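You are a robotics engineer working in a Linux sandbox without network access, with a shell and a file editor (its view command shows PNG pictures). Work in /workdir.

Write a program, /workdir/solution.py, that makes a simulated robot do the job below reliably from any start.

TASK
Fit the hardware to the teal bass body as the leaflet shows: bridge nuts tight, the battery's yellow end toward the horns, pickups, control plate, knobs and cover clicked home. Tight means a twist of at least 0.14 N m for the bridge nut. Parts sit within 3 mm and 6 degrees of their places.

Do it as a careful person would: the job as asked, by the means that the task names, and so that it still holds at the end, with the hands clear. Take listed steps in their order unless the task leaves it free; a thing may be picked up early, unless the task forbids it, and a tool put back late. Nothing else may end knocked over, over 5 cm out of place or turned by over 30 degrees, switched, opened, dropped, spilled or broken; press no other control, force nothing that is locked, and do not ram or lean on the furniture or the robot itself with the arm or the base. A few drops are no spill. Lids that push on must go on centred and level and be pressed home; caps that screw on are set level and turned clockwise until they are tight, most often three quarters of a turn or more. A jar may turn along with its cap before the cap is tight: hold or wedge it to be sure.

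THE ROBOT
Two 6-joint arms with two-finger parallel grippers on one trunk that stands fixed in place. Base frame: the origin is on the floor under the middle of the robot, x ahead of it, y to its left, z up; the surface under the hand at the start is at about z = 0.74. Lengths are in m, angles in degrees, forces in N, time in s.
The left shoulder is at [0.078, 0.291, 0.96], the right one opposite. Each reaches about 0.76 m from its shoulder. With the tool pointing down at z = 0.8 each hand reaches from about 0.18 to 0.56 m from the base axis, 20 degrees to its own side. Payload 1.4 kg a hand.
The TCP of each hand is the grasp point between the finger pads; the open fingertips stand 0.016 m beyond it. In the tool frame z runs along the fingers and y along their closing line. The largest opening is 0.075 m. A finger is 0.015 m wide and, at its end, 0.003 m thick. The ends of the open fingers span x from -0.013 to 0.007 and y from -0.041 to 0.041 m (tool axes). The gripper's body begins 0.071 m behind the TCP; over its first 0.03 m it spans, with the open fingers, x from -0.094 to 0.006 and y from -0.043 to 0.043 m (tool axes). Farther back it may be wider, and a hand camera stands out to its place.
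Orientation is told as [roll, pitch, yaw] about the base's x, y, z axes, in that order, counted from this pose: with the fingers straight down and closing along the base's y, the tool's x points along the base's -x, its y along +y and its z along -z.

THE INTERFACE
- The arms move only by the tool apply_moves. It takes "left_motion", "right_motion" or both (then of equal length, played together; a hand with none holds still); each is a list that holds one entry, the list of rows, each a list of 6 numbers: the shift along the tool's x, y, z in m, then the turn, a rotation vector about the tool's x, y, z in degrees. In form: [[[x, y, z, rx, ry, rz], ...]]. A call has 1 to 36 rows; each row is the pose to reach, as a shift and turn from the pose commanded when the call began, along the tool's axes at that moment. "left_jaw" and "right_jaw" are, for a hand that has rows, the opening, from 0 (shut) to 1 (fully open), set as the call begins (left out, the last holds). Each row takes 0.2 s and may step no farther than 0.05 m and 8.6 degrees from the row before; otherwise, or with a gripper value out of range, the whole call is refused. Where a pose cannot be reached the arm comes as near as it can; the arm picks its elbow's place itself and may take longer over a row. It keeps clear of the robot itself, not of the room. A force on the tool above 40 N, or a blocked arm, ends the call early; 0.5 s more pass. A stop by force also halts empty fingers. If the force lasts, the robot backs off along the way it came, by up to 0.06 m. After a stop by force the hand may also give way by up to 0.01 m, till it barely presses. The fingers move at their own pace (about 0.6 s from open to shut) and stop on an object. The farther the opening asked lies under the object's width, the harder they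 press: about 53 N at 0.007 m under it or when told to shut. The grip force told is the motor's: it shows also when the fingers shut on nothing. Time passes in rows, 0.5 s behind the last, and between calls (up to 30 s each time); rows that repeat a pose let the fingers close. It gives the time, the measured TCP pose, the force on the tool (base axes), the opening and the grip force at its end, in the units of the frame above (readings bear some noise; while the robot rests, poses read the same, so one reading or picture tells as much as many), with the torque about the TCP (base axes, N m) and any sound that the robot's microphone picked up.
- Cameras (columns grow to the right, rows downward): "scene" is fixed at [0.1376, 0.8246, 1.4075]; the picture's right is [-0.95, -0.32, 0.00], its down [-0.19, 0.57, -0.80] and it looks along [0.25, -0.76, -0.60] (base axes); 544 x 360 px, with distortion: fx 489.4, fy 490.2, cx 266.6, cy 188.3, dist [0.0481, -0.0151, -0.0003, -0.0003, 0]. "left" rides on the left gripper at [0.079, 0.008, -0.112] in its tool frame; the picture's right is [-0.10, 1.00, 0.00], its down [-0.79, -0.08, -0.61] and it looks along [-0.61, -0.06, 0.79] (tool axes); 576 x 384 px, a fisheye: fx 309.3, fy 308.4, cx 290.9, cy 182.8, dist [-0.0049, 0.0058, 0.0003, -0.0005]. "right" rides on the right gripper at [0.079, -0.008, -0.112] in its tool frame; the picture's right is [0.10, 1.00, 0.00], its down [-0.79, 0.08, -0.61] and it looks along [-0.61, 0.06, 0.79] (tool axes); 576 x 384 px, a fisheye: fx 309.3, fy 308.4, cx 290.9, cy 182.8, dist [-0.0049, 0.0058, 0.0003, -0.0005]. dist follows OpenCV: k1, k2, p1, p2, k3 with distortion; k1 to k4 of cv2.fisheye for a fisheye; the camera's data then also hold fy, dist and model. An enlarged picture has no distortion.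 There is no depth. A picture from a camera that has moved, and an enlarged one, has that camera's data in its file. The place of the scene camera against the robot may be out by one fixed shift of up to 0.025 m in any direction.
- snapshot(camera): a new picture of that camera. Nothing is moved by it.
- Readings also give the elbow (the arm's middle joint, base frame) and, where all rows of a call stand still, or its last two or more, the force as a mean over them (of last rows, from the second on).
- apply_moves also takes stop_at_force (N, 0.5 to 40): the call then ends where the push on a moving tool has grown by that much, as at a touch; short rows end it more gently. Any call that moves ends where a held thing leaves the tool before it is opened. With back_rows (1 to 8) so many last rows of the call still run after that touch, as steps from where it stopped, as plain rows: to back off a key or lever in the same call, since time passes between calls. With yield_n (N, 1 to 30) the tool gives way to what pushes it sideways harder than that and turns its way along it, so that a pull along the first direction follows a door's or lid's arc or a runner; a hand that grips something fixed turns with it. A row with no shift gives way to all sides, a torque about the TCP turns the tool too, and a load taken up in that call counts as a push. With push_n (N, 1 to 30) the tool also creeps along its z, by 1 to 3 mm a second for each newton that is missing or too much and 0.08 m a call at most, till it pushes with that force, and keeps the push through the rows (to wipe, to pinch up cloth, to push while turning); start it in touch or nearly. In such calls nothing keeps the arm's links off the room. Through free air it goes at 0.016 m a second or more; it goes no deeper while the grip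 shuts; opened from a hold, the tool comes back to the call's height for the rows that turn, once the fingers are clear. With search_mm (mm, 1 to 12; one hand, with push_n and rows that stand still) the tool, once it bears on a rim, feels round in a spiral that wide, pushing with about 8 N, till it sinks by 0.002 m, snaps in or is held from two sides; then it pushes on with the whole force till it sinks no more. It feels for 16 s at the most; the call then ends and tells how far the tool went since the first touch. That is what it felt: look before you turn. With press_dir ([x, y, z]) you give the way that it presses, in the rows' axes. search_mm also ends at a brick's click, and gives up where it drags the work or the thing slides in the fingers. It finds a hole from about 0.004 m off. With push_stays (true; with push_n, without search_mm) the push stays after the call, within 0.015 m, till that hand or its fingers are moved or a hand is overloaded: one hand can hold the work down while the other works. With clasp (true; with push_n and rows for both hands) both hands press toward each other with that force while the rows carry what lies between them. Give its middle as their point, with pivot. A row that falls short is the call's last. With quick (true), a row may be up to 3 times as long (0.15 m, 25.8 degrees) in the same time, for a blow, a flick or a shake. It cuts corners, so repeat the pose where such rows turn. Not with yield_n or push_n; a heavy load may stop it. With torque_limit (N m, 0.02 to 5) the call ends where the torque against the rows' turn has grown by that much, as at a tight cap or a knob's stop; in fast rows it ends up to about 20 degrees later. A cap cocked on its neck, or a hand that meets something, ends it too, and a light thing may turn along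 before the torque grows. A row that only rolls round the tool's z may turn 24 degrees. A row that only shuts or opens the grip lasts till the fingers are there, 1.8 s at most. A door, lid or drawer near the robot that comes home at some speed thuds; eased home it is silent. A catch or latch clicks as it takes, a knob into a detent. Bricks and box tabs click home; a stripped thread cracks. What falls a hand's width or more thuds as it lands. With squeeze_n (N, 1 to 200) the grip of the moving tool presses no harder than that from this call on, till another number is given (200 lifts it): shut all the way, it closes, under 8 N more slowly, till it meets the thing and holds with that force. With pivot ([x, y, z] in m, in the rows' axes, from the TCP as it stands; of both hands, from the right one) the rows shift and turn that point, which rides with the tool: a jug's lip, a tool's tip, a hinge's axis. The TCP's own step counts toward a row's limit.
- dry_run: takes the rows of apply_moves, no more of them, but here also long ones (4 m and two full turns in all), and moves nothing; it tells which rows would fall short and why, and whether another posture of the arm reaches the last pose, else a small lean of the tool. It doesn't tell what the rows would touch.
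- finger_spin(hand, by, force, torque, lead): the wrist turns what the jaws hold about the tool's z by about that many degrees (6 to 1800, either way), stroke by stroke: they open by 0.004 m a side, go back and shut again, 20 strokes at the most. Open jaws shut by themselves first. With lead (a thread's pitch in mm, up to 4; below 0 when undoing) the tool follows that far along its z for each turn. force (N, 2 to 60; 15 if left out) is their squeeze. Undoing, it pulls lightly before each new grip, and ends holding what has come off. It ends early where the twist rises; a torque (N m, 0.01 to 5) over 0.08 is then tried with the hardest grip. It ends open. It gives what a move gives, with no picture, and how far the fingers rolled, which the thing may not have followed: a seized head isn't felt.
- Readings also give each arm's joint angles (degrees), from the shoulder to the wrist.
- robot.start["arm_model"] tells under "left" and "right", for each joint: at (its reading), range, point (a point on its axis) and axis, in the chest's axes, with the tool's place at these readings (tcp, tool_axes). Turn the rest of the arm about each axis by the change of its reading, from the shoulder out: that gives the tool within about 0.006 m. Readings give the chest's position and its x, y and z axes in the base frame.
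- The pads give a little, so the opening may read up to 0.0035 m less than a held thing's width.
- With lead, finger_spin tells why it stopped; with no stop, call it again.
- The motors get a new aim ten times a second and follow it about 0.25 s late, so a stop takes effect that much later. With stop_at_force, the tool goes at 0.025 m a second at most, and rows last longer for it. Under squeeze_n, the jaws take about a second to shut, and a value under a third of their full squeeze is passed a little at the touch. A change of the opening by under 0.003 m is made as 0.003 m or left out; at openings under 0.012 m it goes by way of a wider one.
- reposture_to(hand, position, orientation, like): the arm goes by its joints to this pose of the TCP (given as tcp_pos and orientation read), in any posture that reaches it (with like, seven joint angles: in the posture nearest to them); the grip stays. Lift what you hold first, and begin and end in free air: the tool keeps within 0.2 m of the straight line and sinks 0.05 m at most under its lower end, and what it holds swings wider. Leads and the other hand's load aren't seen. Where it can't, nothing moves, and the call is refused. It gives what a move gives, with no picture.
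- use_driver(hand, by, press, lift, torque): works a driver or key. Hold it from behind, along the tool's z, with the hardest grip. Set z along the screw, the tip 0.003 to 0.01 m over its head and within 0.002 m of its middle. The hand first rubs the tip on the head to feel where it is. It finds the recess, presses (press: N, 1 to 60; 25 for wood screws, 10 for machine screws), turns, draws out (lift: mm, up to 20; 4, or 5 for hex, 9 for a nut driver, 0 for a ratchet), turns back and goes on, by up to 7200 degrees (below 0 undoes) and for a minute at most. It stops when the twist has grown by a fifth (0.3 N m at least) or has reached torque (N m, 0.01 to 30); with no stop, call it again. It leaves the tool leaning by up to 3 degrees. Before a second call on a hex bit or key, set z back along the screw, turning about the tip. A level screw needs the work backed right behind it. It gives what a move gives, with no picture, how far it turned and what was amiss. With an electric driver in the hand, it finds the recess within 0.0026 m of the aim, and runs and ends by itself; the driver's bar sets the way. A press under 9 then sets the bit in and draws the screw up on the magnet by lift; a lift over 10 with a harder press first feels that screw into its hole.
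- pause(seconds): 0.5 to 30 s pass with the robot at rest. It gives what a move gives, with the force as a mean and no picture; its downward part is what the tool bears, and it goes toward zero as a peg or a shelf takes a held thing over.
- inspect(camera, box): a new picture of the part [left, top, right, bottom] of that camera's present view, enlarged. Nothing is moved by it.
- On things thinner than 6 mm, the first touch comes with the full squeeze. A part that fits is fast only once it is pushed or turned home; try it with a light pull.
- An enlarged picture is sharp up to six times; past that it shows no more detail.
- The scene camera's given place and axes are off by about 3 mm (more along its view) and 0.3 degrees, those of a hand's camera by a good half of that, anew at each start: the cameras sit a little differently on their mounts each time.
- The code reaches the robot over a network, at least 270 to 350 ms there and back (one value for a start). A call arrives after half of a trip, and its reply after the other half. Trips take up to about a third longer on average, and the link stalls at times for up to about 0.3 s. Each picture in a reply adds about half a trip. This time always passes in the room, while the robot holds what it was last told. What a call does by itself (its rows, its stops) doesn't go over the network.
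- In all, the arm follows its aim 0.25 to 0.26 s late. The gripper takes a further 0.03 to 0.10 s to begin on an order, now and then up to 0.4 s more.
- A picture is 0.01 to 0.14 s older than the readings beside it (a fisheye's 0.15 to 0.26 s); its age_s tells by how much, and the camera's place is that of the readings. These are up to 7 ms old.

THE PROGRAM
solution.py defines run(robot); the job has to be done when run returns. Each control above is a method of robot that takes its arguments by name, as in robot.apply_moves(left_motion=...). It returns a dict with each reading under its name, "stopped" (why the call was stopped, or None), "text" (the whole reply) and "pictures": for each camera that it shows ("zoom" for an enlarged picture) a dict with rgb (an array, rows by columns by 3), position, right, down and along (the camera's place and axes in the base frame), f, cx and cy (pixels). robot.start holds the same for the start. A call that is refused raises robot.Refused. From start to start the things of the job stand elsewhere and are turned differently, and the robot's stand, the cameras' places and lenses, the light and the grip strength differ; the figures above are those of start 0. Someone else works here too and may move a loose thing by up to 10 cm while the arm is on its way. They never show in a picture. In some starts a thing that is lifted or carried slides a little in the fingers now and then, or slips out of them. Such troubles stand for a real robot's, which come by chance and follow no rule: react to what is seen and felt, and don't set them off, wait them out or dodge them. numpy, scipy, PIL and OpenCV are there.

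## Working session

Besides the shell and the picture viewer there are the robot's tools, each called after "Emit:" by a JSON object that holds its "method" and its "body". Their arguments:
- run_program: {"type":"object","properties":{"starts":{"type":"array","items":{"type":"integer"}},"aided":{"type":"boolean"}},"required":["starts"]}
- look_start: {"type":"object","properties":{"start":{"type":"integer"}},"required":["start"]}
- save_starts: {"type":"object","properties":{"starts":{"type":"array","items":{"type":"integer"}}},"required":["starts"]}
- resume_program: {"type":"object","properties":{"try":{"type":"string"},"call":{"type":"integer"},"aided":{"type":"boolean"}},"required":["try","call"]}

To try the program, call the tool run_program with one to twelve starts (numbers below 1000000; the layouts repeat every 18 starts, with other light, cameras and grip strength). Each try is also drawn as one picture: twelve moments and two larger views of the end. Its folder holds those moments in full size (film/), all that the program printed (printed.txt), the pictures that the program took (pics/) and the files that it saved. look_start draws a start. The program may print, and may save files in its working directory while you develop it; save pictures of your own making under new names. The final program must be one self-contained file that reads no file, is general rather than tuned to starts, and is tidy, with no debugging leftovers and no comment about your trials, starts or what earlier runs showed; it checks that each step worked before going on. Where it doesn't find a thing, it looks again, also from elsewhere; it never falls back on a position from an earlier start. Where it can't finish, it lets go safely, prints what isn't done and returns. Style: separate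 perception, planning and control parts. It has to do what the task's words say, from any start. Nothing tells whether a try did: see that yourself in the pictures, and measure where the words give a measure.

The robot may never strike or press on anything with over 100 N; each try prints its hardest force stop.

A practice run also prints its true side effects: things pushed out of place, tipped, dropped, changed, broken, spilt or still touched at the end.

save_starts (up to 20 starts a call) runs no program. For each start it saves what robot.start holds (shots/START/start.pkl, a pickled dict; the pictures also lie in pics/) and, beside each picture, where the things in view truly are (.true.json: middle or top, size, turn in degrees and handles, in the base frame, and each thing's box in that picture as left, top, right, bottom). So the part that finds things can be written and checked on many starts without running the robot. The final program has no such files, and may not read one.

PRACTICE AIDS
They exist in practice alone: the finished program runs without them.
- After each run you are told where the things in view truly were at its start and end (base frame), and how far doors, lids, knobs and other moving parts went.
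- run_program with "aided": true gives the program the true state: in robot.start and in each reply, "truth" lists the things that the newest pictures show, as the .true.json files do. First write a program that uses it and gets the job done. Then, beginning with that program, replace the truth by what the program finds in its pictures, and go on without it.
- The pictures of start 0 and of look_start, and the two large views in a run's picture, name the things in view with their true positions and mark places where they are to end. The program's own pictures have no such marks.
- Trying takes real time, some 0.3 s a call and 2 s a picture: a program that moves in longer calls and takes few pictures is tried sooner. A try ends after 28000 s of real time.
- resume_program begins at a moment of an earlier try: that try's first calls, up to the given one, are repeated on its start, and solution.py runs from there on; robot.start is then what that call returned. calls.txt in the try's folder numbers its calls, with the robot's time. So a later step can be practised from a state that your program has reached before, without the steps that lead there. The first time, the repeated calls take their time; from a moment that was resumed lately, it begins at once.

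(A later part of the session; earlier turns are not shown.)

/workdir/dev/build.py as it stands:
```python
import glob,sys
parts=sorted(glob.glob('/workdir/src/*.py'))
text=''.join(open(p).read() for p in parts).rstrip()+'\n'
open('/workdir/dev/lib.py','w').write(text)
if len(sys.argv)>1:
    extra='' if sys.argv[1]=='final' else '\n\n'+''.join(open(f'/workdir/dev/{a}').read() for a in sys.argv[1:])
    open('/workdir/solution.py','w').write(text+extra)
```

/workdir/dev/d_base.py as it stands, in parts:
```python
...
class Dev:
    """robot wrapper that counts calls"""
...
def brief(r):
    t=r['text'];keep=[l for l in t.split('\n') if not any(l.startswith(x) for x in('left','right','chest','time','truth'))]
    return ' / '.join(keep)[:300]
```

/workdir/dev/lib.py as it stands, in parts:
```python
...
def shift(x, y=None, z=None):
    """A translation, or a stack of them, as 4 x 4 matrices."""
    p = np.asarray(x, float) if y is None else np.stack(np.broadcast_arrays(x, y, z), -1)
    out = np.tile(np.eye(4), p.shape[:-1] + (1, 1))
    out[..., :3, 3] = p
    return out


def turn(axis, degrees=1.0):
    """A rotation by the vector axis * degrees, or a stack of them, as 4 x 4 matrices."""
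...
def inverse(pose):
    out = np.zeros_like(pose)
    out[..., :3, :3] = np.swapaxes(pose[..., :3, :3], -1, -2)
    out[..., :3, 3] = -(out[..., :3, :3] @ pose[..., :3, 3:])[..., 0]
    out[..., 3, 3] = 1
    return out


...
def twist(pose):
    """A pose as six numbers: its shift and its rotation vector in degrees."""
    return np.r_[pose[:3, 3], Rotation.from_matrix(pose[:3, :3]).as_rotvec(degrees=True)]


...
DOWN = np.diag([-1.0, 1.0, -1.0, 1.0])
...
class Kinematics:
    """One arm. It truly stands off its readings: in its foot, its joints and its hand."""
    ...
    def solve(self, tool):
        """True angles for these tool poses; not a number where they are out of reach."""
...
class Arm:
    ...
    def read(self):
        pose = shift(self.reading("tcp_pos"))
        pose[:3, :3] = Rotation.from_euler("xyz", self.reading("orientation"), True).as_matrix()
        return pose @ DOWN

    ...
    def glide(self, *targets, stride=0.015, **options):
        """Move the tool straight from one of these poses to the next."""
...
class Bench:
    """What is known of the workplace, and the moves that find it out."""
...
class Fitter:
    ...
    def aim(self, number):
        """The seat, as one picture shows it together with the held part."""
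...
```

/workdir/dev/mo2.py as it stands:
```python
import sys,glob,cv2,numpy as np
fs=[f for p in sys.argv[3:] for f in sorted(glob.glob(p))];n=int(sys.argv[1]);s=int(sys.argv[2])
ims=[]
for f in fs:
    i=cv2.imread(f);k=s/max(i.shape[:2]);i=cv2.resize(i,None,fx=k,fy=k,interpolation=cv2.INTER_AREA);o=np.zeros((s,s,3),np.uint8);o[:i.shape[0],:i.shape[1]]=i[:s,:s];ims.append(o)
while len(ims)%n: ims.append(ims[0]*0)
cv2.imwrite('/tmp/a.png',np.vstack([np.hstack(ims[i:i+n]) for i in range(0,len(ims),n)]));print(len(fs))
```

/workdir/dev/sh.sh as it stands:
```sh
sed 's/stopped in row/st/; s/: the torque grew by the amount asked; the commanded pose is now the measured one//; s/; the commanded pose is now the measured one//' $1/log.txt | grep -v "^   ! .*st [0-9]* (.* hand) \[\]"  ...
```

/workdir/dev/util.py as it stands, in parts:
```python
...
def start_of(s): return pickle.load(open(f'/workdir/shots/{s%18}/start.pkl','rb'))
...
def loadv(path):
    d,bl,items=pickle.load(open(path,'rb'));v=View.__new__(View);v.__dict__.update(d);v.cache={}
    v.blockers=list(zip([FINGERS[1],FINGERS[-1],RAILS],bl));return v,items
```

Emit:
{"method": "run_program", "body": {"starts": [36,37,38,39,40,41], "aided": true}}

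```text
start 36: the program ran to its end; ended at 1282 s after 509 calls; force stops 0; side effects: none; picture: runs/035_start36/film.png
truly, at the start (base frame, m): bass body middle [0.443, 0.026, 0.782], turned -90.0 degrees; bass bridge middle [0.378, 0.298, 0.757], turned -90.0 degrees; string saddle middle [0.463, 0.39, 0.762], turned 31.0 degrees; string saddle middle [0.289, 0.266, 0.762], turned 104.0 degrees; string saddle middle [0.574, 0.384, 0.762], turned -132.0 degrees; string saddle middle [0.637, 0.317, 0.762], turned -106.0 degrees; bass battery middle [0.643, -0.226, 0.765], turned 145.0 degrees; wide pickup middle [0.364, -0.251, 0.768], turned 136.0 degrees; slim pickup middle [0.335, -0.354, 0.763], turned 113.0 degrees; bridge nut middle [0.377, 0.382, 0.759], turned -147.0 degrees; bridge nut middle [0.619, 0.441, 0.752], turned -2.0 degrees; control plate middle [0.466, -0.309, 0.766], turned 81.0 degrees; dome knob middle [0.529, -0.265, 0.761], turned 176.0 degrees; dome knob middle [0.602, -0.272, 0.761], turned 150.0 degrees; dome knob middle [0.256, -0.255, 0.749], turned -121.0 degrees; battery cover middle [0.582, -0.349, 0.758], turned -141.0 degrees
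truly, at the end (base frame, m): bass body middle [0.443, 0.027, 0.782], turned -90.0 degrees; bass bridge middle [0.446, 0.172, 0.797], turned -90.0 degrees; string saddle middle [0.463, 0.39, 0.762], turned 31.0 degrees; string saddle middle [0.289, 0.266, 0.762], turned 104.0 degrees; string saddle middle [0.574, 0.384, 0.762], turned -132.0 degrees; string saddle middle [0.637, 0.317, 0.762], turned -106.0 degrees; bass battery middle [0.643, -0.226, 0.765], turned 145.0 degrees; wide pickup middle [0.446, 0.08, 0.788], turned 90.0 degrees; slim pickup middle [0.446, 0.0, 0.788], turned 90.0 degrees; bridge nut middle [0.392, 0.16, 0.81], turned 41.0 degrees; bridge nut middle [0.648, 0.427, 0.747], turned -26.0 degrees; control plate middle [0.466, -0.309, 0.766], turned 81.0 degrees; dome knob middle [0.529, -0.265, 0.761], turned 176.0 degrees; dome knob middle [0.602, -0.272, 0.761], turned 150.0 degrees; dome knob middle [0.256, -0.255, 0.749], turned -121.0 degrees; battery cover middle [0.582, -0.349, 0.758], turned -141.0 degrees
  TROUBLE [447|825] the bridge nut is not in the fingers as it should be
  TROUBLE [467|844] the bridge nut is not where it was
  TROUBLE [487|870] no way to take the bridge nut to its seat
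  TROUBLE [491|880] no way to take the bridge nut to its seat
  TROUBLE [496|890] no way to take the bridge nut to its seat
  TROUBLE [500|901] no way to take the bridge nut to its seat
  TROUBLE [505|914] no way to take the bridge nut to its seat
Stopped: no way to take the bridge nut to its seat.
Not done: bridge nut, saddle, saddle, saddle, saddle, control plate, knob, knob, knob, battery, battery cover.
hops 5 [509|918] cpu 230 mem 486

start 37: the program ran to its end; ended at 3500 s after 1631 calls; force stops 0; side effects: none; picture: runs/035_start37/film.png
truly, at the start (base frame, m): bass body middle [0.493, -0.124, 0.782], turned -90.0 degrees; bass bridge middle [0.399, 0.13, 0.757], turned -88.0 degrees; string saddle middle [0.537, 0.101, 0.762], turned 111.0 degrees; string saddle middle [0.48, 0.179, 0.762], turned 76.0 degrees; string saddle middle [0.636, 0.227, 0.762], turned -159.0 degrees; string saddle middle [0.643, 0.116, 0.762], turned -147.0 degrees; bass battery middle [0.628, -0.38, 0.765], turned -90.0 degrees; wide pickup middle [0.413, -0.39, 0.768], turned -90.0 degrees; slim pickup middle [0.436, -0.483, 0.762], turned -126.0 degrees; bridge nut middle [0.548, 0.255, 0.759], turned -27.0 degrees; bridge nut middle [0.487, 0.275, 0.751], turned -5.0 degrees; control plate middle [0.555, -0.459, 0.766], turned -73.0 degrees; dome knob middle [0.545, -0.361, 0.761], turned -59.0 degrees; dome knob middle [0.693, -0.434, 0.761], turned -149.0 degrees; dome knob middle [0.678, -0.499, 0.761], turned 28.0 degrees; battery cover middle [0.628, -0.47, 0.758], turned -90.0 degrees
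truly, at the end (base frame, m): bass body middle [0.493, -0.123, 0.782], turned -90.0 degrees; bass bridge middle [0.496, 0.021, 0.797], turned -90.0 degrees; string saddle middle [0.487, 0.01, 0.806], turned 90.0 degrees; string saddle middle [0.506, 0.01, 0.806], turned 89.0 degrees; string saddle middle [0.525, 0.01, 0.806], turned 90.0 degrees; string saddle middle [0.468, 0.01, 0.806], turned -90.0 degrees; bass battery middle [0.591, -0.05, 0.785], turned -89.0 degrees; wide pickup middle [0.496, -0.07, 0.788], turned -90.0 degrees; slim pickup middle [0.496, -0.15, 0.788], turned -90.0 degrees; bridge nut middle [0.442, 0.01, 0.81], turned -126.0 degrees; bridge nut middle [0.55, 0.01, 0.81], turned -103.0 degrees; control plate middle [0.396, -0.04, 0.791], turned 90.0 degrees; dome knob middle [0.396, -0.08, 0.807], turned 151.0 degrees; dome knob middle [0.396, 0.0, 0.807], turned 32.0 degrees; dome knob middle [0.396, -0.04, 0.807], turned 13.0 degrees; battery cover middle [0.431, -0.22, 0.798], turned -124.0 degrees
  TROUBLE [190|493] the slim pickup does not lie as it did
  TROUBLE [205|513] the slim pickup is not where it was
  TROUBLE [241|608] the slim pickup does not lie as it did
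  TROUBLE [1168|1945] a pose is out of reach
  TROUBLE [1252|2096] a battery cover is not to be found
  TROUBLE [1321|2200] a battery cover is not to be found
  TROUBLE [1422|2319] a pose is out of reach
  TROUBLE [1473|2374] a pose is out of reach
  TROUBLE [1522|2429] a pose is out of reach
  TROUBLE [1618|2548] a pose is out of reach
Stopped: a pose is out of reach.
Not done: battery cover.
hops 51 [1631|2563] cpu 441 mem 631

start 38: the program ran to its end; ended at 2844 s after 1435 calls; force stops 0; side effects: none; picture: runs/035_start38/film.png
truly, at the start (base frame, m): bass body middle [0.343, -0.024, 0.782], turned -90.0 degrees; bass bridge middle [0.278, 0.248, 0.757], turned -90.0 degrees; string saddle middle [0.268, 0.354, 0.762], turned -127.0 degrees; string saddle middle [0.213, 0.311, 0.762], turned 152.0 degrees; string saddle middle [0.487, 0.278, 0.762], turned 148.0 degrees; string saddle middle [0.471, 0.206, 0.762], turned -103.0 degrees; bass battery middle [0.478, -0.28, 0.765], turned -90.0 degrees; wide pickup middle [0.215, -0.303, 0.768], turned 130.0 degrees; slim pickup middle [0.263, -0.37, 0.768], turned -90.0 degrees; bridge nut middle [0.363, 0.38, 0.751], turned -169.0 degrees; bridge nut middle [0.179, 0.356, 0.751], turned -172.0 degrees; control plate middle [0.387, -0.272, 0.766], turned 174.0 degrees; dome knob middle [0.539, -0.311, 0.761], turned -174.0 degrees; dome knob middle [0.287, -0.471, 0.749], turned 175.0 degrees; dome knob middle [0.47, -0.367, 0.761], turned 39.0 degrees; battery cover middle [0.552, -0.424, 0.754], turned 177.0 degrees
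truly, at the end (base frame, m): bass body middle [0.343, -0.022, 0.782], turned -90.0 degrees; bass bridge middle [0.345, 0.123, 0.797], turned -90.0 degrees; string saddle middle [0.335, 0.112, 0.806], turned -89.0 degrees; string saddle middle [0.354, 0.113, 0.806], turned 90.0 degrees; string saddle middle [0.373, 0.113, 0.806], turned 91.0 degrees; string saddle middle [0.316, 0.112, 0.806], turned -89.0 degrees; wide pickup middle [0.346, 0.031, 0.788], turned 90.0 degrees; slim pickup middle [0.346, -0.049, 0.788], turned -90.0 degrees; bridge nut middle [0.399, 0.112, 0.81], turned -5.0 degrees; bridge nut middle [0.291, 0.111, 0.81], turned -130.0 degrees; control plate middle [0.245, 0.061, 0.791], turned -90.0 degrees; dome knob middle [0.246, 0.021, 0.807], turned -59.0 degrees; dome knob middle [0.245, 0.061, 0.807], turned -51.0 degrees; battery cover middle [0.441, 0.052, 0.798], turned -90.0 degrees; plectrum tin middle [0.228, -0.48, 0.748], turned -84.0 degrees; tuner box middle [0.333, -0.478, 0.749], turned -3.0 degrees
truly, parts that move: mailer left lid wing turns from 90 (shut) to 0 (open) degrees: 0 at the start, 0 to 0 on the way, 0 at the end
  TROUBLE [195|450] the slim pickup is not where it was
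  TROUBLE [268|527] the left arm was stopped: stopped in row 5 (left hand): the held thing left the tool; the commanded pose is now the measured one
  TROUBLE [339|623] the bridge nut does not lie as it did
  TROUBLE [717|1102] the bridge nut does not enter its seat
All hardware is fitted.
hops 64 [1435|2171] cpu 277 mem 472

start 39: the program ran to its end; ended at 2425 s after 1128 calls; force stops 0; side effects: none; picture: runs/035_start39/film.png
truly, at the start (base frame, m): bass body middle [0.443, -0.024, 0.782], turned -90.0 degrees; bass bridge middle [0.378, 0.248, 0.757], turned -90.0 degrees; string saddle middle [0.275, 0.074, 0.75], turned 107.0 degrees; string saddle middle [0.273, 0.176, 0.75], turned 69.0 degrees; string saddle middle [0.574, 0.281, 0.762], turned -148.0 degrees; string saddle middle [0.496, 0.215, 0.762], turned 45.0 degrees; bass battery middle [0.565, -0.298, 0.765], turned 87.0 degrees; wide pickup middle [0.382, -0.315, 0.768], turned -178.0 degrees; slim pickup middle [0.381, -0.438, 0.756], turned -93.0 degrees; bridge nut middle [0.296, 0.332, 0.759], turned -55.0 degrees; bridge nut middle [0.496, 0.314, 0.759], turned -48.0 degrees; control plate middle [0.473, -0.389, 0.766], turned 86.0 degrees; dome knob middle [0.651, -0.318, 0.761], turned 33.0 degrees; dome knob middle [0.279, -0.376, 0.749], turned -138.0 degrees; dome knob middle [0.631, -0.391, 0.761], turned 158.0 degrees; battery cover middle [0.545, -0.391, 0.758], turned -156.0 degrees
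truly, at the end (base frame, m): bass body middle [0.443, -0.024, 0.782], turned -90.0 degrees; bass bridge middle [0.446, 0.122, 0.797], turned -90.0 degrees; string saddle middle [0.455, 0.111, 0.806], turned -91.0 degrees; string saddle middle [0.436, 0.111, 0.806], turned 90.0 degrees; string saddle middle [0.417, 0.111, 0.806], turned -90.0 degrees; string saddle middle [0.474, 0.111, 0.806], turned 90.0 degrees; wide pickup middle [0.447, 0.031, 0.788], turned -90.0 degrees; slim pickup middle [0.446, -0.05, 0.788], turned -90.0 degrees; bridge nut middle [0.392, 0.11, 0.81], turned -104.0 degrees; bridge nut middle [0.5, 0.11, 0.81], turned -88.0 degrees; control plate middle [0.346, 0.06, 0.791], turned -90.0 degrees; dome knob middle [0.346, 0.06, 0.807], turned 95.0 degrees; dome knob middle [0.347, 0.1, 0.807], turned 12.0 degrees; dome knob middle [0.346, 0.02, 0.807], turned -109.0 degrees; battery cover middle [0.541, 0.05, 0.798], turned -90.0 degrees; plectrum tin middle [0.328, -0.481, 0.748], turned -85.0 degrees
  TROUBLE [652|1159] the saddle is not in the fingers as it should be
All hardware is fitted.
hops 25 [1128|1915] cpu 289 mem 499

start 40: the program ran to its end; ended at 2755 s after 1137 calls; force stops 0; side effects: bb plate on the floor; picture: runs/035_start40/film.png
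truly, at the start (base frame, m): bass body middle [0.399, 0.079, 0.783], turned -93.0 degrees; bass bridge middle [0.362, 0.379, 0.757], turned 32.0 degrees; string saddle middle [0.466, 0.442, 0.762], turned 88.0 degrees; string saddle middle [0.268, 0.433, 0.762], turned -118.0 degrees; string saddle middle [0.508, 0.449, 0.762], turned -116.0 degrees; string saddle middle [0.542, 0.341, 0.762], turned 147.0 degrees; bass battery middle [0.504, -0.171, 0.765], turned 99.0 degrees; wide pickup middle [0.314, -0.176, 0.768], turned 179.0 degrees; slim pickup middle [0.398, -0.201, 0.762], turned 64.0 degrees; bridge nut middle [0.57, 0.457, 0.759], turned -3.0 degrees; bridge nut middle [0.527, 0.398, 0.759], turned -132.0 degrees; control plate middle [0.431, -0.266, 0.766], turned -1.0 degrees; dome knob middle [0.56, -0.175, 0.761], turned 116.0 degrees; dome knob middle [0.533, -0.309, 0.761], turned -41.0 degrees; dome knob middle [0.237, -0.18, 0.761], turned -108.0 degrees; battery cover middle [0.611, -0.274, 0.758], turned 159.0 degrees
truly, at the end (base frame, m): bass body middle [0.399, 0.079, 0.783], turned -93.0 degrees; bass bridge middle [0.408, 0.224, 0.797], turned -93.0 degrees; string saddle middle [0.397, 0.214, 0.806], turned 87.0 degrees; string saddle middle [0.416, 0.212, 0.806], turned -93.0 degrees; string saddle middle [0.379, 0.214, 0.806], turned -93.0 degrees; string saddle middle [0.436, 0.212, 0.806], turned 86.0 degrees; bass battery middle [0.504, -0.171, 0.765], turned 99.0 degrees; wide pickup middle [0.404, 0.133, 0.788], turned -93.0 degrees; slim pickup middle [0.4, 0.053, 0.788], turned 87.0 degrees; bridge nut middle [0.462, 0.21, 0.81], turned 144.0 degrees; bridge nut middle [0.354, 0.215, 0.81], turned 115.0 degrees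; dome knob middle [0.56, -0.175, 0.761], turned 116.0 degrees; dome knob middle [0.533, -0.309, 0.761], turned -41.0 degrees; dome knob middle [0.237, -0.18, 0.761], turned -108.0 degrees; battery cover middle [0.611, -0.274, 0.758], turned 159.0 degrees; plectrum tin middle [0.278, -0.38, 0.748], turned -84.0 degrees
  TROUBLE [127|349] the wide pickup does not lie as it did
  TROUBLE [143|373] the wide pickup is not where it was
  TROUBLE [752|1152] the control plate is not where it was
  TROUBLE [806|1262] the control plate is not in its seat
  TROUBLE [868|1388] a control plate is not to be found
  TROUBLE [930|1555] a control plate is not to be found
  TROUBLE [1004|1685] a control plate is not to be found
  TROUBLE [1076|1852] a control plate is not to be found
  TROUBLE [1133|1954] a control plate is not to be found
Stopped: a control plate is not to be found.
Not done: control plate, knob, knob, knob, battery, battery cover.
hops 14 [1137|1956] cpu 413 mem 561

start 41: the program ran to its end; ended at 2967 s after 1328 calls; force stops 0; side effects: none; picture: runs/035_start41/film.png
truly, at the start (base frame, m): bass body middle [0.465, -0.02, 0.782], turned -92.0 degrees; bass bridge middle [0.41, 0.254, 0.757], turned -92.0 degrees; string saddle middle [0.614, 0.321, 0.762], turned 1.0 degrees; string saddle middle [0.497, 0.34, 0.762], turned -40.0 degrees; string saddle middle [0.563, 0.276, 0.762], turned 24.0 degrees; string saddle middle [0.671, 0.257, 0.762], turned 44.0 degrees; bass battery middle [0.653, -0.261, 0.765], turned 174.0 degrees; wide pickup middle [0.648, -0.369, 0.768], turned -18.0 degrees; slim pickup middle [0.33, -0.354, 0.762], turned 59.0 degrees; bridge nut middle [0.303, 0.116, 0.749], turned 69.0 degrees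; bridge nut middle [0.382, 0.356, 0.759], turned -175.0 degrees; control plate middle [0.48, -0.332, 0.766], turned 98.0 degrees; dome knob middle [0.537, -0.25, 0.761], turned -18.0 degrees; dome knob middle [0.422, -0.442, 0.749], turned -48.0 degrees; dome knob middle [0.537, -0.445, 0.749], turned 10.0 degrees; battery cover middle [0.587, -0.371, 0.758], turned -92.0 degrees
truly, at the end (base frame, m): bass body middle [0.465, -0.019, 0.782], turned -92.0 degrees; bass bridge middle [0.474, 0.126, 0.797], turned -92.0 degrees; string saddle middle [0.483, 0.114, 0.806], turned -93.0 degrees; string saddle middle [0.502, 0.113, 0.806], turned -92.0 degrees; string saddle middle [0.444, 0.116, 0.806], turned 88.0 degrees; string saddle middle [0.464, 0.115, 0.806], turned 88.0 degrees; bass battery middle [0.678, -0.249, 0.765], turned -124.0 degrees; wide pickup middle [0.47, 0.034, 0.788], turned -92.0 degrees; slim pickup middle [0.467, -0.046, 0.788], turned -92.0 degrees; bridge nut middle [0.526, 0.112, 0.81], turned 137.0 degrees; bridge nut middle [0.419, 0.116, 0.81], turned 161.0 degrees; control plate middle [0.371, 0.068, 0.791], turned 88.0 degrees; dome knob middle [0.369, 0.028, 0.807], turned 26.0 degrees; dome knob middle [0.371, 0.068, 0.807], turned -17.0 degrees; dome knob middle [0.372, 0.108, 0.807], turned 157.0 degrees; battery cover middle [0.582, -0.37, 0.758], turned -97.0 degrees
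  TROUBLE [208|428] no clear way for the right arm
  TROUBLE [219|441] the slim pickup does not lie as it did
  TROUBLE [234|456] the slim pickup is not where it was
  TROUBLE [1074|1703] no clear way for the right arm
  TROUBLE [1108|1750] the battery is not in the fingers as it should be
  TROUBLE [1126|1782] the battery is not where it was
  TROUBLE [1178|1870] a battery is not to be found
  TROUBLE [1228|1936] a battery is not to be found
  TROUBLE [1275|1998] a battery is not to be found
  TROUBLE [1324|2062] no way to take the battery to its seat
Stopped: no way to take the battery to its seat.
Not done: battery, battery cover.
hops 15 [1328|2065] cpu 293 mem 603
```

```bash
cd /workdir; sed -n '30,39p' /tmp/mon.txt; sh dev/sh.sh runs/035_start36 | sed -n '/== bridge nut 1/,$p' | head -30; echo; sh dev/sh.sh runs/035_start40 | sed -n '/== control plate/,$p' | grep -v exam | head -40; grep -h misses runs/035*/log.txt
```

```text
%CPU   RSS COMMAND;32.6 215576 python3.13;30.7 212888 python3.13;29.2 260228 python3.13;25.7 220656 python3.13;25.1 270560 python3.13;23.4 237336 python3.13; 0.5     0 kdamond.0; 0.5 16040 python3.13;
03:05:32
Mem:            3984        1484        1945          13         788        2500
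%CPU   RSS COMMAND;32.2 251812 python3.13;31.6 237664 python3.13;29.7 261240 python3.13;26.1 263116 python3.13;23.5 228988 python3.13;21.9 257688 python3.13; 0.6     0 kdamond.0; 0.5 16048 python3.13;
03:06:32
Mem:            3984        1560        1819          13         840        2424
%CPU   RSS COMMAND;31.9 258184 python3.13;29.4 252488 python3.13;27.8 265008 python3.13;26.1 244552 python3.13;22.4 274732 python3.13;21.5 262384 python3.13; 0.6     0 kdamond.0; 0.5 16056 python3.13;
03:07:32
Mem:            3984        1567        1808          13         843        2416
%CPU   RSS COMMAND;29.8 258184 python3.13;28.0 254464 python3.13;26.2 258684 python3.13;26.0 248328 python3.13;20.4 274732 python3.13;19.7 262384 python3.13; 0.6     0 kdamond.0; 0.5 16072 python3.13;
== bridge nut 1
  study [441|812] bridge nut (620 442 751) T154 s0.51 n 3 sup 0.54 col 0.91 sure 9.0
  plan [441|819] left c13.5 w24 o40 -50>30 rest (370 19 804)
  sight (-2.0 3.1 0.6) 4.0 deg sup 0.55
  TROUBLE [447|825] the bridge nut is not in the fingers as it should be
Trying again: the bridge nut is not in the fingers as it should be.
== bridge nut 1
  TROUBLE [467|844] the bridge nut is not where it was
Trying again: the bridge nut is not where it was.
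== bridge nut 1
  exam pale (640 432 760) 27 ['bridge nut (648 428 747) T179 s0.58']
find 123 missing {'knob': 1} exams 26 [477|854] ['bridge nut (648 428 747) T179 s0.58']
  study [487|865] bridge nut (647 429 747) T179 s0.58 n 3 sup 0.52 col 0.80 sure 9.0
  TROUBLE [487|870] no way to take the bridge nut to its seat
Trying again: no way to take the bridge nut to its seat.
== bridge nut 1
  TROUBLE [491|880] no way to take the bridge nut to its seat
Trying again: no way to take the bridge nut to its seat.
== bridge nut 1
  TROUBLE [496|890] no way to take the bridge nut to its seat
Trying again: no way to take the bridge nut to its seat.
== bridge nut 1
  TROUBLE [500|901] no way to take the bridge nut to its seat
Trying again: no way to take the bridge nut to its seat.
== bridge nut 1
  TROUBLE [505|914] no way to take the bridge nut to its seat
Stopped: no way to take the bridge nut to its seat.
Not done: bridge nut, saddle, saddle, saddle, saddle, control plate, knob, knob, knob, battery, battery cover.

== control plate 0
  TROUBLE [752|1152] the control plate is not where it was
Trying again: the control plate is not where it was.
== control plate 0
  study [773|1210] control plate (426 -266 767) T77 s0.57 n 3 sup 0.62 col 1.00 sure 9.0
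  plan [773|1211] right c4.4 w46 o57 -55>22 
  sight (-0.0 -1.9 1.8) 0.7 deg sup 0.76
  held (-0.4 -1.2 1.2 -0.8 -0.0 -0.3) 0.74 w44.9
   aim off (-2.4 -0.4 8.1 -1.0 1.0 0.2) held (0.2 0.2 0.1 -0.4 -0.3 -0.5) 0.80 seat (0.0 0.0 -0.7) 0.71 
   aim off (0.3 0.3 5.1 -0.1 0.4 0.1) held (0.1 0.1 0.5 -0.2 -0.4 -0.0) 0.80 seat (-0.1 -0.1 -0.3) 0.68 
   aim off (-0.9 -0.5 -11.2 -0.0 2.3 -0.1) held (-0.2 -0.2 -0.0 -0.0 -0.4 -0.0) 0.80 seat (0.1 -0.0 -0.6) 0.64 
   bear 10 (1.0 0.9 2.0) 0.6 deg F (0 -2 2)
   bear 18 (1.0 0.9 2.0) 0.6 deg F (-1 -3 4)
   bear 26 (1.1 0.9 1.9) 0.6 deg F (0 -1 3)
   bear 33 (1.1 0.9 1.9) 0.6 deg F (-1 -2 3)
   ! [803|1259]  ['heard: thud, thud']
  TROUBLE [806|1262] the control plate is not in its seat
Trying again: the control plate is not in its seat.
== control plate 0
  TROUBLE [868|1388] a control plate is not to be found
Trying again: a control plate is not to be found.
== control plate 0
  TROUBLE [930|1555] a control plate is not to be found
Trying again: a control plate is not to be found.
== control plate 0
  TROUBLE [1004|1685] a control plate is not to be found
Trying again: a control plate is not to be found.
== control plate 0
  TROUBLE [1076|1852] a control plate is not to be found
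Trying again: a control plate is not to be found.
== control plate 0
  TROUBLE [1133|1954] a control plate is not to be found
Stopped: a control plate is not to be found.
Not done: control plate, knob, knob, knob, battery, battery cover.
misses (1.4 1.4 1.1 2.7 1.5 2.0 2.2 3.1 2.9 1.4 1.1 1.7 2.0 1.8)
misses (4.4 2.1 2.2 1.4 3.7 2.0 2.4 1.9 3.6 1.7 1.5 2.7 1.8 2.2)
misses (0.9 1.2 2.5 2.6 0.8 1.3 3.2 2.0 3.7 2.7 2.9 2.6 2.1 2.7)
misses (2.2 1.9 1.8 2.1 1.5 2.7 2.2 2.4 2.2 2.3 2.3 1.5 1.3 1.0)
misses (2.1 2.1 2.9 1.6 1.5 2.7 1.7 2.1 1.3 2.1 2.1 1.9 2.8 0.8)
misses (1.1 1.2 0.9 2.6 3.8 2.5 2.5 1.8 2.0 1.0 1.3 1.6 1.3 1.0)
```

```bash
cd /workdir; ls runs/035_start40 | grep -v "^[ov]_"; sed -n '790,806p' runs/035_start40/calls.txt | cut -c1-260; python3 dev/mo2.py 3 500 $(ls runs/035_start40/o_*.png | grep -A8 -m1 "$(ls runs/035_start40/o_*trouble.png | sed -n 3p)" | tail -n +1 | grep -v _ex | head -3) $(ls runs/035_start40/o_*aim.png | tail -2) $(ls runs/035_start40/o_*trouble.png | sed -n 4p)
```

```text
calls.txt
film
film.png
log.txt
pics
printed.txt
solution.py
790 1805.0 s apply_moves
791 1806.5 s apply_moves
792 1808.0 s apply_moves
793 1810.0 s apply_moves
794 1812.1 s apply_moves
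795 1812.4 s inspect
796 1815.3 s apply_moves
797 1817.3 s apply_moves
798 1818.4 s apply_moves
799 1819.4 s apply_moves
800 1820.5 s apply_moves
801 1825.0 s apply_moves
802 1827.2 s apply_moves
803 1828.8 s apply_moves
804 1829.9 s apply_moves
805 1831.4 s apply_moves
806 1831.7 s inspect
6
```

View /tmp/a.png

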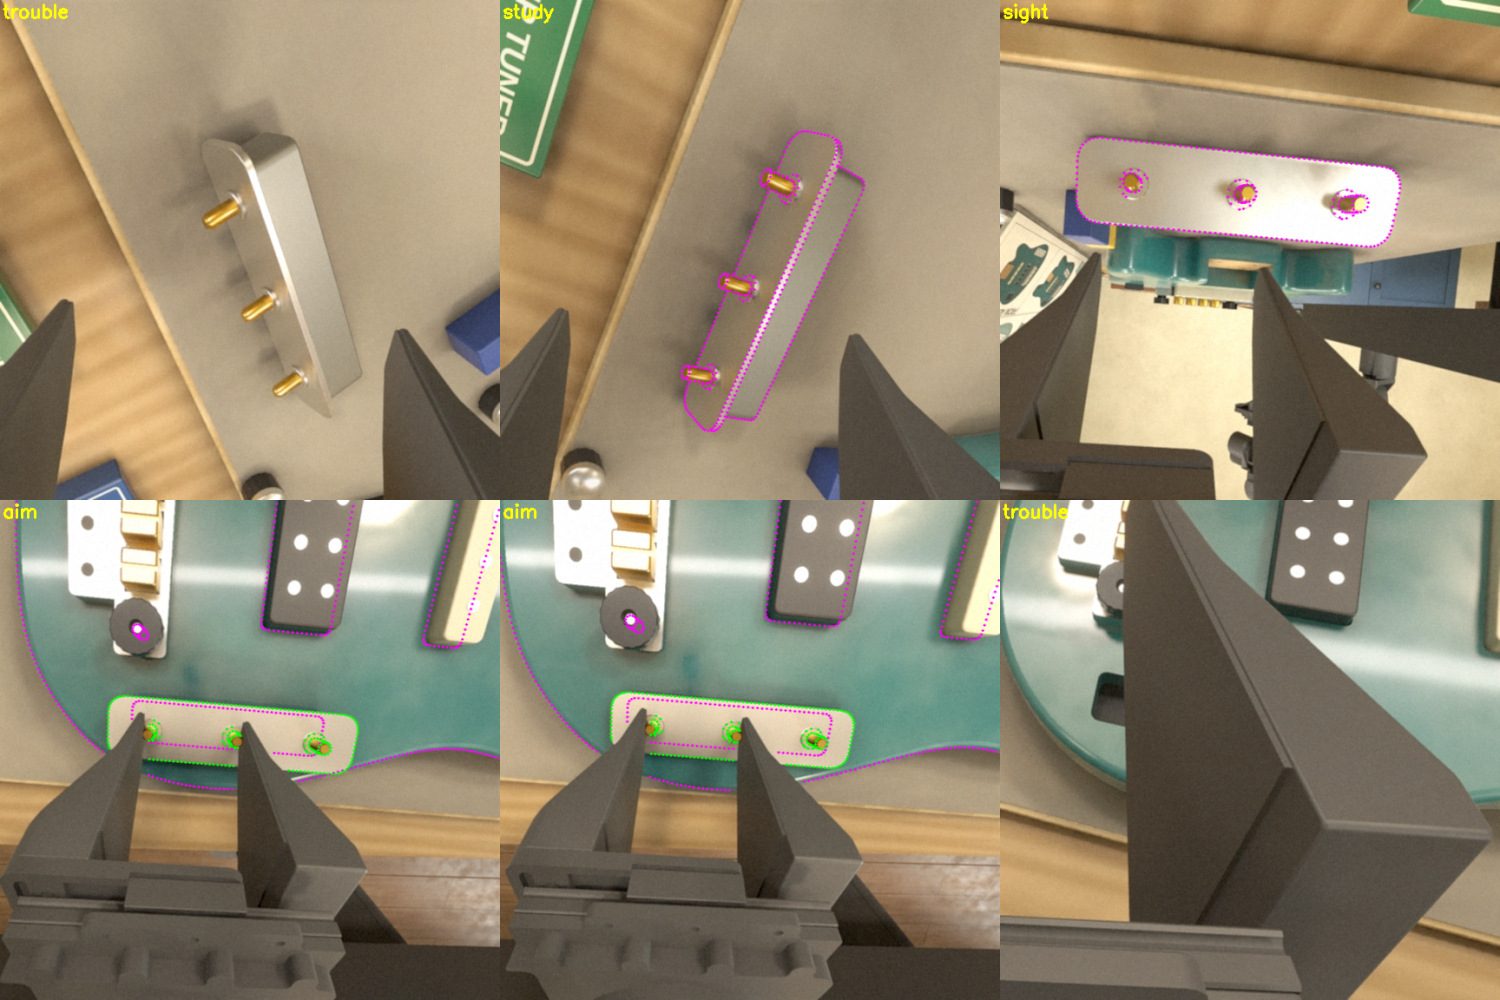

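```bash
cd /workdir; cat > dev/d_x6.py <<'E'
def run(robot):
    b=Bench(Dev(robot));arm=b.arms['right'];K=arm.kinematics.ideal
    def dry(poses):
        rows=[twist(inverse(arm.read)@p).round(5).tolist() for p in poses]
        r=robot.dry_run(right_motion=[rows]);return r
    T=shift(.312,.17,.838)@turn(Z,-3)@turn(Y,-22)@DOWN
    print(T.round(2),K.solve(T),np.degrees(np.arcsin(T[2,0])))
    r=dry([shift(0,0,.1)@T]+[shift(0,0,-d)@T for d in np.arange(-.03,.05,.005)]);print(r.keys());print(r['text'])
    T=shift(.2,-.1,.95)@DOWN
    r=dry([T]+[shift(0,0,-d)@T for d in np.arange(0,.2,.01)]);print(r['text'])
    arm.glide(T)
    for d in (.1,.15,.12,.1):
        r=arm.glide(shift(0,0,-d)@T,bearing=True);print(d,r['stopped'],arm.read[:3,3],arm.lead,brief(r),[k for k in r if not k.startswith(('left','right'))])
    print(r['text'])
E
python3 dev/build.py d_base.py d_x6.py
```

```text
(no output)
```

Emit:
{"method": "run_program", "body": {"starts": [4], "aided": true}}

```text
start 4: the program ran to its end; ended at 15 s after 7 calls; force stops 0; side effects: none; picture: runs/036_start4/film.png
truly, at the start (base frame, m): bass body middle [0.399, 0.079, 0.783], turned -93.0 degrees; bass bridge middle [0.362, 0.379, 0.757], turned 32.0 degrees; string saddle middle [0.467, 0.442, 0.762], turned 88.0 degrees; string saddle middle [0.268, 0.433, 0.762], turned -118.0 degrees; string saddle middle [0.508, 0.449, 0.762], turned -116.0 degrees; string saddle middle [0.542, 0.341, 0.762], turned 147.0 degrees; bass battery middle [0.503, -0.171, 0.765], turned 99.0 degrees; wide pickup middle [0.314, -0.176, 0.768], turned 179.0 degrees; slim pickup middle [0.398, -0.201, 0.762], turned 64.0 degrees; bridge nut middle [0.571, 0.457, 0.759], turned -3.0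 degrees; bridge nut middle [0.528, 0.398, 0.759], turned -132.0 degrees; control plate middle [0.43, -0.266, 0.766], turned -1.0 degrees; dome knob middle [0.56, -0.176, 0.761], turned 116.0 degrees; dome knob middle [0.533, -0.309, 0.761], turned -41.0 degrees; dome knob middle [0.237, -0.181, 0.761], turned -108.0 degrees; battery cover middle [0.61, -0.274, 0.758], turned 159.0 degrees
truly, at the end (base frame, m): bass body middle [0.399, 0.079, 0.783], turned -93.0 degrees; bass bridge middle [0.362, 0.379, 0.757], turned 32.0 degrees; string saddle middle [0.467, 0.442, 0.762], turned 88.0 degrees; string saddle middle [0.268, 0.433, 0.762], turned -118.0 degrees; string saddle middle [0.508, 0.449, 0.762], turned -116.0 degrees; string saddle middle [0.542, 0.341, 0.762], turned 147.0 degrees; bass battery middle [0.503, -0.171, 0.765], turned 99.0 degrees; wide pickup middle [0.314, -0.176, 0.768], turned 179.0 degrees; slim pickup middle [0.398, -0.201, 0.762], turned 64.0 degrees; bridge nut middle [0.571, 0.457, 0.759], turned -3.0 degrees; bridge nut middle [0.528, 0.398, 0.759], turned -132.0 degrees; control plate middle [0.43, -0.266, 0.766], turned -1.0 degrees; dome knob middle [0.56, -0.176, 0.761], turned 116.0 degrees; dome knob middle [0.533, -0.309, 0.761], turned -41.0 degrees; dome knob middle [0.237, -0.181, 0.761], turned -108.0 degrees; battery cover middle [0.61, -0.274, 0.758], turned 159.0 degrees
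[[-0.93  0.05  0.37  0.31]
 [ 0.05  1.   -0.02  0.17]
 [-0.37  0.   -0.93  0.84]
 [ 0.    0.    0.    1.  ]] [ 63.93  65.95  34.58  70.47 110.16  65.32] -21.999999999999996
dict_keys(['stopped', 'text', 'right hand would fall short', 'truth', 'pictures'])
right hand would fall short: row 1, 2 (row 1: joint 4 at its end (1 is at the shoulder); short by 0.032 m and 1.0 degrees; another posture of the arm reaches the last pose)
every row is in reach
0.1 None [ 0.2  -0.1   0.85] [-0.13  0.24  0.5  -0.54  0.27 -0.12]  ['stopped', 'text', 'time', 'chest position', 'chest axes', 'truth', 'pictures']
0.15 None [ 0.2 -0.1  0.8] [-0.59  0.49  0.38 -0.81  0.29 -0.8 ]  ['stopped', 'text', 'time', 'chest position', 'chest axes', 'truth', 'pictures']
0.12 None [ 0.2  -0.1   0.83] [-0.34 -0.1   0.04 -0.29  0.28 -0.64]  ['stopped', 'text', 'time', 'chest position', 'chest axes', 'truth', 'pictures']
0.1 None [ 0.2  -0.1   0.85] [-0.17 -0.29 -0.14 -0.06  0.29 -0.57]  ['stopped', 'text', 'time', 'chest position', 'chest axes', 'truth', 'pictures']
time: 14.6
left_tcp_pos: [0.2384, 0.4938, 0.9809]
left_orientation: [0.7, 0.1, 0.2]
left_force: [0.3, 0.2, 0.5]
left_mean force: [-0.09, 0.34, -0.08]
left_ft_torque: [-0.01, -0.01, 0.04]
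left_width: 0.0749
left_grasp_force: 0.1
left_joint angles: [-40.7, 4.6, 0.0, 99.6, 75.4, 90.6, -40.6]
left_elbow: [0.0911, 0.327, 1.2229]
right_tcp_pos: [0.1994, -0.1004, 0.8506]
right_orientation: [-0.1, 0.1, -0.4]
right_force: [-0.5, 0.1, -0.9]
right_mean force: [-0.32, 0.81, -3.05]
right_ft_torque: [0.05, 0.01, 0.0]
right_width: 0.0749
right_grasp_force: 0.0
right_joint angles: [47.4, 7.8, 0.0, 127.2, 45.1, 90.0, 47.8]
right_elbow: [0.0979, -0.2588, 1.2219]
right joints allow a turn about the tool's z of: [40.0, -40.0]
chest position: [0.0, -0.0, 0.96]
chest axes: [[1.0, 0.0, 0.0], [0.0, 1.0, 0.0], [0.0, 0.0, 1.0]]
```

```bash
cd /workdir/dev; cat > t8.py <<'E'
from util import *
for s,h in ((40,'right'),):
    K=Kinematics(start_of(s),h)
    for f in sorted(glob.glob(f'/workdir/runs/035_start{s}/v_*aim.pkl'))[-3:]:
        v,it=loadv(f);print(f[-12:],v.read[:3,3],K.solve(v.read))
print(start_of(4)['arm_model']['right']['range'])
E
python3 t8.py; cd ..; sh dev/sh.sh runs/035_start37 | sed -n '/== battery cover/,$p' | grep -v exam | head -50
```

```text
_100_aim.pkl [0.29 0.2  0.85] [  74.97   59.87   51.17   59.49  109.27 -101.52]
_101_aim.pkl [0.29 0.2  0.85] [  74.95   58.43   54.82   55.84  109.97 -101.56]
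_102_aim.pkl [0.29 0.2  0.83] [  74.93   59.58   55.88   54.18  108.71 -101.61]
[[-148.0, 173.0], [-88.0, 118.0], [0.0, 0.0], [2.0, 175.0], [-88.0, 88.0], [2.0, 178.0], [-118.0, 118.0]]
== battery cover 0
  study [1139|1915] battery cover (625 -473 758) T0 s0.80 n 3 sup 0.67 col 1.00 sure 9.0
  plan [1139|1916] right c6.2 w63 o74 -30>-30 
  sight (1.3 -0.3 0.2) 0.5 deg sup 0.87
  held (-0.4 0.2 -0.5 0.0 0.3 0.0) 0.84 w62.0
   aim off (-0.9 1.3 11.7 -0.0 -0.6 0.1) held (-0.2 0.2 0.6 -0.0 -0.4 -0.1) 0.71 seat (-0.0 -0.0 1.0) 0.55 
   aim off (-0.4 -0.0 -0.4 0.2 -0.5 0.0) held (0.7 -0.8 0.9 -0.1 -0.5 -0.0) 0.49 seat (0.1 0.2 0.6) 0.71 
   aim off (-1.1 -0.1 0.0 0.1 0.6 -0.4) held (-0.3 0.5 -0.7 -0.2 0.0 0.0) 0.52 seat (-0.8 1.2 -1.6) 0.72 
   aim off (-0.1 0.9 -7.8 0.2 -6.0 0.7) held (2.3 0.0 1.0 -0.3 -6.0 -0.2) 0.68 seat (-0.5 0.7 -1.2) 0.76 
  TROUBLE [1168|1945] a pose is out of reach
Trying again: a pose is out of reach.
== battery cover 0
  TROUBLE [1252|2096] a battery cover is not to be found
Trying again: a battery cover is not to be found.
== battery cover 0
  TROUBLE [1321|2200] a battery cover is not to be found
Trying again: a battery cover is not to be found.
== battery cover 0
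  study [1361|2254] battery cover (595 -50 805) T16 s0.49 n 3 sup 0.62 col 0.94 sure 9.0
  plan [1361|2256] right c12.6 w63 o74 -37>-49 rest (427 -215 792)
  sight (-0.2 2.0 0.2) 0.8 deg sup 0.45
  held (-0.9 0.2 0.9 0.1 -0.3 0.1) 0.75 w62.0
  held (0.1 0.4 0.1 0.0 0.1 0.1) 0.76 w62.0
  plan [1376|2273] right c5.9 w63 o74 -30>-30 
  sight (1.3 -0.8 -0.4) 0.3 deg sup 0.81
  held (-0.4 0.5 -1.0 0.1 -0.0 0.0) 0.80 w62.0
   aim off (3.4 -4.1 10.5 0.3 -0.3 0.1) held (0.3 -0.2 0.4 -0.1 -0.4 -0.0) 0.71 seat (-0.0 -0.0 0.2) 0.59 
   aim off (-2.2 0.4 -0.1 -0.1 0.3 0.1) held (-0.0 -0.3 -0.1 -0.1 -0.1 0.1) 0.53 seat (0.5 -0.3 0.9) 0.62 
   aim off (0.2 1.2 -0.7 -0.1 -0.6 0.2) held (0.1 -0.1 -0.1 0.0 -0.2 0.0) 0.51 seat (0.2 -1.6 -1.1) 0.71 
   aim off (0.9 1.4 -0.4 -0.0 -0.1 0.2) held (-0.2 0.4 0.5 0.1 0.1 0.2) 0.52 seat (-0.0 -0.0 -1.2) 0.71 
   aim off (-1.0 -0.4 0.1 0.2 0.6 -0.1) held (-0.3 -0.3 0.6 0.1 -0.0 0.1) 0.50 seat (-0.1 1.0 -1.0) 0.72 
   aim off (2.0 0.6 -0.5 0.0 -0.1 0.2) held (0.0 -0.2 0.1 0.1 -0.2 -0.0) 0.51 seat (-0.7 1.0 -1.1) 0.73 
   aim off (0.3 0.7 -7.7 -0.1 -5.2 0.1) held (1.7 0.5 1.8 -0.0 -5.9 -0.1) 0.71 seat (-0.4 0.7 -0.6) 0.79 
  TROUBLE [1422|2319] a pose is out of reach
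  held (-3.2 0.3 -1.2 0.2 6.5 -0.1) 0.77 w62.0
Trying again: a pose is out of reach.
== battery cover 0
  study [1441|2340] battery cover (425 -216 798) T0 s0.49 n 2 sup 0.72 col 0.87 sure 9.0
  plan [1441|2340] right c6.0 w63 o74 -30>-30 
  sight (3.3 -1.7 -0.7) 0.9 deg sup 0.80
  held (0.0 0.6 -1.0 0.1 -0.0 -0.1) 0.80 w62.0
   aim off (0.0 -4.0 13.0 -0.0 -0.1 -0.2) held (-0.3 -0.5 0.3 -0.1 -0.0 0.0) 0.71 seat (-0.1 2.1 0.3) 0.58 
   aim off (-0.0 0.1 1.3 0.1 -0.4 -0.0) held (0.3 -0.3 0.0 -0.1 -0.4 -0.0) 0.52 seat (-0.1 2.1 0.7) 0.73 
   aim off (0.1 1.3 -0.4 0.3 0.0 0.2) held (0.1 0.0 -0.2 -0.1 -0.1 0.1) 0.51 seat (-0.3 1.1 -1.2) 0.65 
   aim off (0.7 1.2 -0.4 0.1 0.1 -0.1) held (-0.1 0.3 0.2 0.0 0.2 0.0) 0.51 seat (-0.6 1.9 -1.1) 0.68 
   aim off (0.5 0.5 -7.9 -0.8 -7.3 0.6) held (2.2 -0.8 2.1 0.5 -7.2 -0.8) 0.64 seat (-0.4 0.2 -1.2) 0.76 
  TROUBLE [1473|2374] a pose is out of reach
  held (-3.2 1.5 -0.8 -0.2 7.9 0.8) 0.78 w62.0
Trying again: a pose is out of reach.
== battery cover 0
```

```bash
cd /workdir; for s in 37 38 41; do echo "#### $s"; sh dev/sh.sh runs/035_start$s | sed -n '/== slim/,/CHECKPOINT slim/p' | grep -v "exam\|Trying\|^==\|bear\|aim"; done;  sh dev/sh.sh runs/035_start41 | sed -n '/== battery/,$p' | grep -v "Trying\|^==\|bear\|aim" | cut -c1-150| head -40
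```

```text
#### 37
  study [171|463] slim pickup (433 -486 762) T90 s0.80 n 3 sup 0.76 col 1.00 sure 2.8
  plan [171|468] right c13.6 w32 o43 31>-60 rest (421 -109 837)
  sight (0.1 1.4 0.6) 0.5 deg sup 0.82
  held (0.4 0.9 1.2 -0.0 1.0 0.1) 0.70 w31.2
  held (-0.4 -0.9 -1.1 -0.0 0.3 -0.0) 0.51 w31.2
  plan [187|487] right c6.5 w20 o31 60>-30 
  TROUBLE [190|493] the slim pickup does not lie as it did
   ! [194|495]  ['heard: thud']
  TROUBLE [205|513] the slim pickup is not where it was
  study [223|586] slim pickup (417 -57 802) T89 s0.70 n 2 sup 0.71 col 0.97 sure 1.7
  plan [223|587] right c14.5 w32 o43 -53>38 rest (432 -114 837)
  sight (2.0 0.2 0.7) 0.6 deg sup 0.81
  held (-1.1 0.1 -0.3 0.2 0.4 -0.2) 0.60 w31.2
  held (-0.8 0.6 1.4 0.4 -1.4 0.3) 0.67 w31.2
  plan [238|603] right c7.1 w20 o31 -53>37 rest (397 -353 752)
  TROUBLE [241|608] the slim pickup does not lie as it did
   ! [246|612]  ['heard: thud']
  study [255|621] slim pickup (432 -128 808) T179 s0.70 n 2 sup 0.75 col 0.98 sure 1.6
  plan [255|623] right c13.1 w20 o31 -60>30 rest (408 -402 797)
  sight (2.7 -0.1 0.7) 0.8 deg sup 0.63
  held (1.6 0.0 -0.5 0.0 1.2 -0.0) 0.59 w19.1
  held (-1.0 0.1 0.1 -0.0 -0.2 0.1) 0.76 w19.1
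  plan [273|641] right c6.5 w20 o31 60>-30 
  sight (2.5 -0.1 0.9) 0.4 deg sup 0.50
  held (0.3 2.0 -0.1 0.5 0.2 0.9) 0.53 w19.1
  measure [307|670] 1.5 [([0.496, -0.15, 0.789], 0)]
   ! [313|675]  ['heard: snap']
  measure [317|678] 0.2 [([0.496, -0.15, 0.788], 0)]
CHECKPOINT slim pickup call 318 t 788.5
#### 38
  TROUBLE [195|450] the slim pickup is not where it was
  study [211|474] slim pickup (346 -337 768) T0 s0.78 n 2 sup 0.82 col 0.92 sure 2.4
  plan [211|475] right c1.3 w20 o31 0>0 
  sight (1.1 -0.1 0.1) 0.5 deg sup 0.85
  held (0.4 0.7 -0.5 0.6 -0.0 -0.1) 0.77 w19.0
  measure [236|496] 1.5 [([0.346, -0.05, 0.789], 0)]
   ! [244|502]  ['heard: snap']
  measure [248|505] 0.3 [([0.346, -0.05, 0.788], 0)]
CHECKPOINT slim pickup call 249 t 603.0
#### 41
  study [189|401] slim pickup (328 -354 762) T89 s0.78 n 3 sup 0.78 col 1.00 sure 2.5
  plan [189|405] right c13.3 w32 o43 30>-56 rest (387 -1 837)
  sight (-0.8 -0.2 1.5) 0.2 deg sup 0.88
  held (-1.2 2.3 0.4 0.3 3.1 0.1) 0.68 w31.2
  held (0.1 -0.4 -0.1 -0.3 3.1 0.4) 0.59 w31.2
  plan [207|425] right c6.5 w20 o31 60>-30 
  TROUBLE [208|428] no clear way for the right arm
  plan [216|439] right c6.5 w20 o31 60>-30 
  TROUBLE [219|441] the slim pickup does not lie as it did
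  TROUBLE [234|456] the slim pickup is not where it was
  study [255|490] slim pickup (401 -89 808) T179 s0.73 n 2 sup 0.76 col 0.99 sure 1.2
  plan [255|492] right c13.0 w20 o31 -53>38 rest (349 -369 797)
  sight (-0.6 -2.1 -0.7) 0.3 deg sup 0.73
  held (-1.2 0.7 -1.1 0.5 0.5 0.5) 0.59 w19.2
  held (-1.0 -0.3 1.5 -0.5 -1.8 -0.1) 0.76 w19.2
  plan [271|511] right c6.5 w20 o31 60>-30 
  sight (-0.8 3.5 1.8) 0.9 deg sup 0.62
  held (-0.3 1.6 -0.3 0.3 0.0 0.7) 0.66 w19.2
  measure [298|536] 1.2 [([0.467, -0.046, 0.789], 0)]
   ! [306|543]  ['heard: snap']
  measure [310|548] 0.4 [([0.467, -0.046, 0.788], 0)]
CHECKPOINT slim pickup call 311 t 731.0
  study [1064|1681] battery (653 -261 765) T0 s0.65 n 2 sup 0.69 col 1.00 sure 9.0
  plan [1064|1687] right c12.5 w48 o75 -44>-45 rest (385 -29 792)
  sight (-1.0 0.8 0.8) 1.0 deg sup 0.70
  held (0.1 -2.3 3.7 3.0 22.6 -3.1) 0.43 w48.4
  TROUBLE [1074|1703] no clear way for the right arm
  held (0.7 -0.1 0.2 0.4 -1.1 -0.1) 0.41 w48.4
  study [1100|1740] battery (665 -257 765) T0 s0.65 n 2 sup 0.69 col 1.00 sure 9.0
  plan [1100|1741] right c16.1 w48 o64 -52>-53 rest (379 295 752)
  sight (-0.8 -1.4 0.5) 1.2 deg sup 0.68
  TROUBLE [1108|1750] the battery is not in the fingers as it should be
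  TROUBLE [1126|1782] the battery is not where it was
find 83 missing {'battery': 1} exams 28 [1135|1797] []
  exam blue (561 400 760) 39 []
  exam blue (541 -471 760) 23 []
  exam blue (562 -478 760) 23 []
  exam blue (561 438 760) 38 []
  exam blue (547 426 760) 18 []
  exam blue (560 -520 760) 38 []
find 1184 missing {'battery': 1} exams 34 [1178|1870] []
  TROUBLE [1178|1870] a battery is not to be found
find 83 missing {'battery': 1} exams 34 [1186|1881] []
  exam blue (558 389 760) 38 []
  exam blue (547 -484 760) 51 []
  exam blue (558 436 760) 38 []
  exam blue (528 -488 760) 28 []
  exam blue (526 -522 760) 22 []
find 1184 missing {'battery': 1} exams 39 [1228|1936] []
  TROUBLE [1228|1936] a battery is not to be found
find 83 missing {'battery': 1} exams 39 [1234|1943] []
  exam blue (557 388 760) 39 []
  exam blue (557 426 760) 40 []
find 1184 missing {'battery': 1} exams 41 [1275|1998] []
  TROUBLE [1275|1998] a battery is not to be found
find 83 missing {'battery': 1} exams 41 [1284|2008] []
  exam blue (692 -255 760) 12 ['battery (679 -248 765) T0 s0.68']
find 1184 missing {} exams 42 [1318|2053] ['battery (679 -248 765) T0 s0.68']
  study [1324|2060] battery (679 -251 765) T0 s0.68 n 2 sup 0.68 col 1.00 sure 9.0
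  TROUBLE [1324|2062] no way to take the battery to its seat
Stopped: no way to take the battery to its seat.
Not done: battery, battery cover.
```

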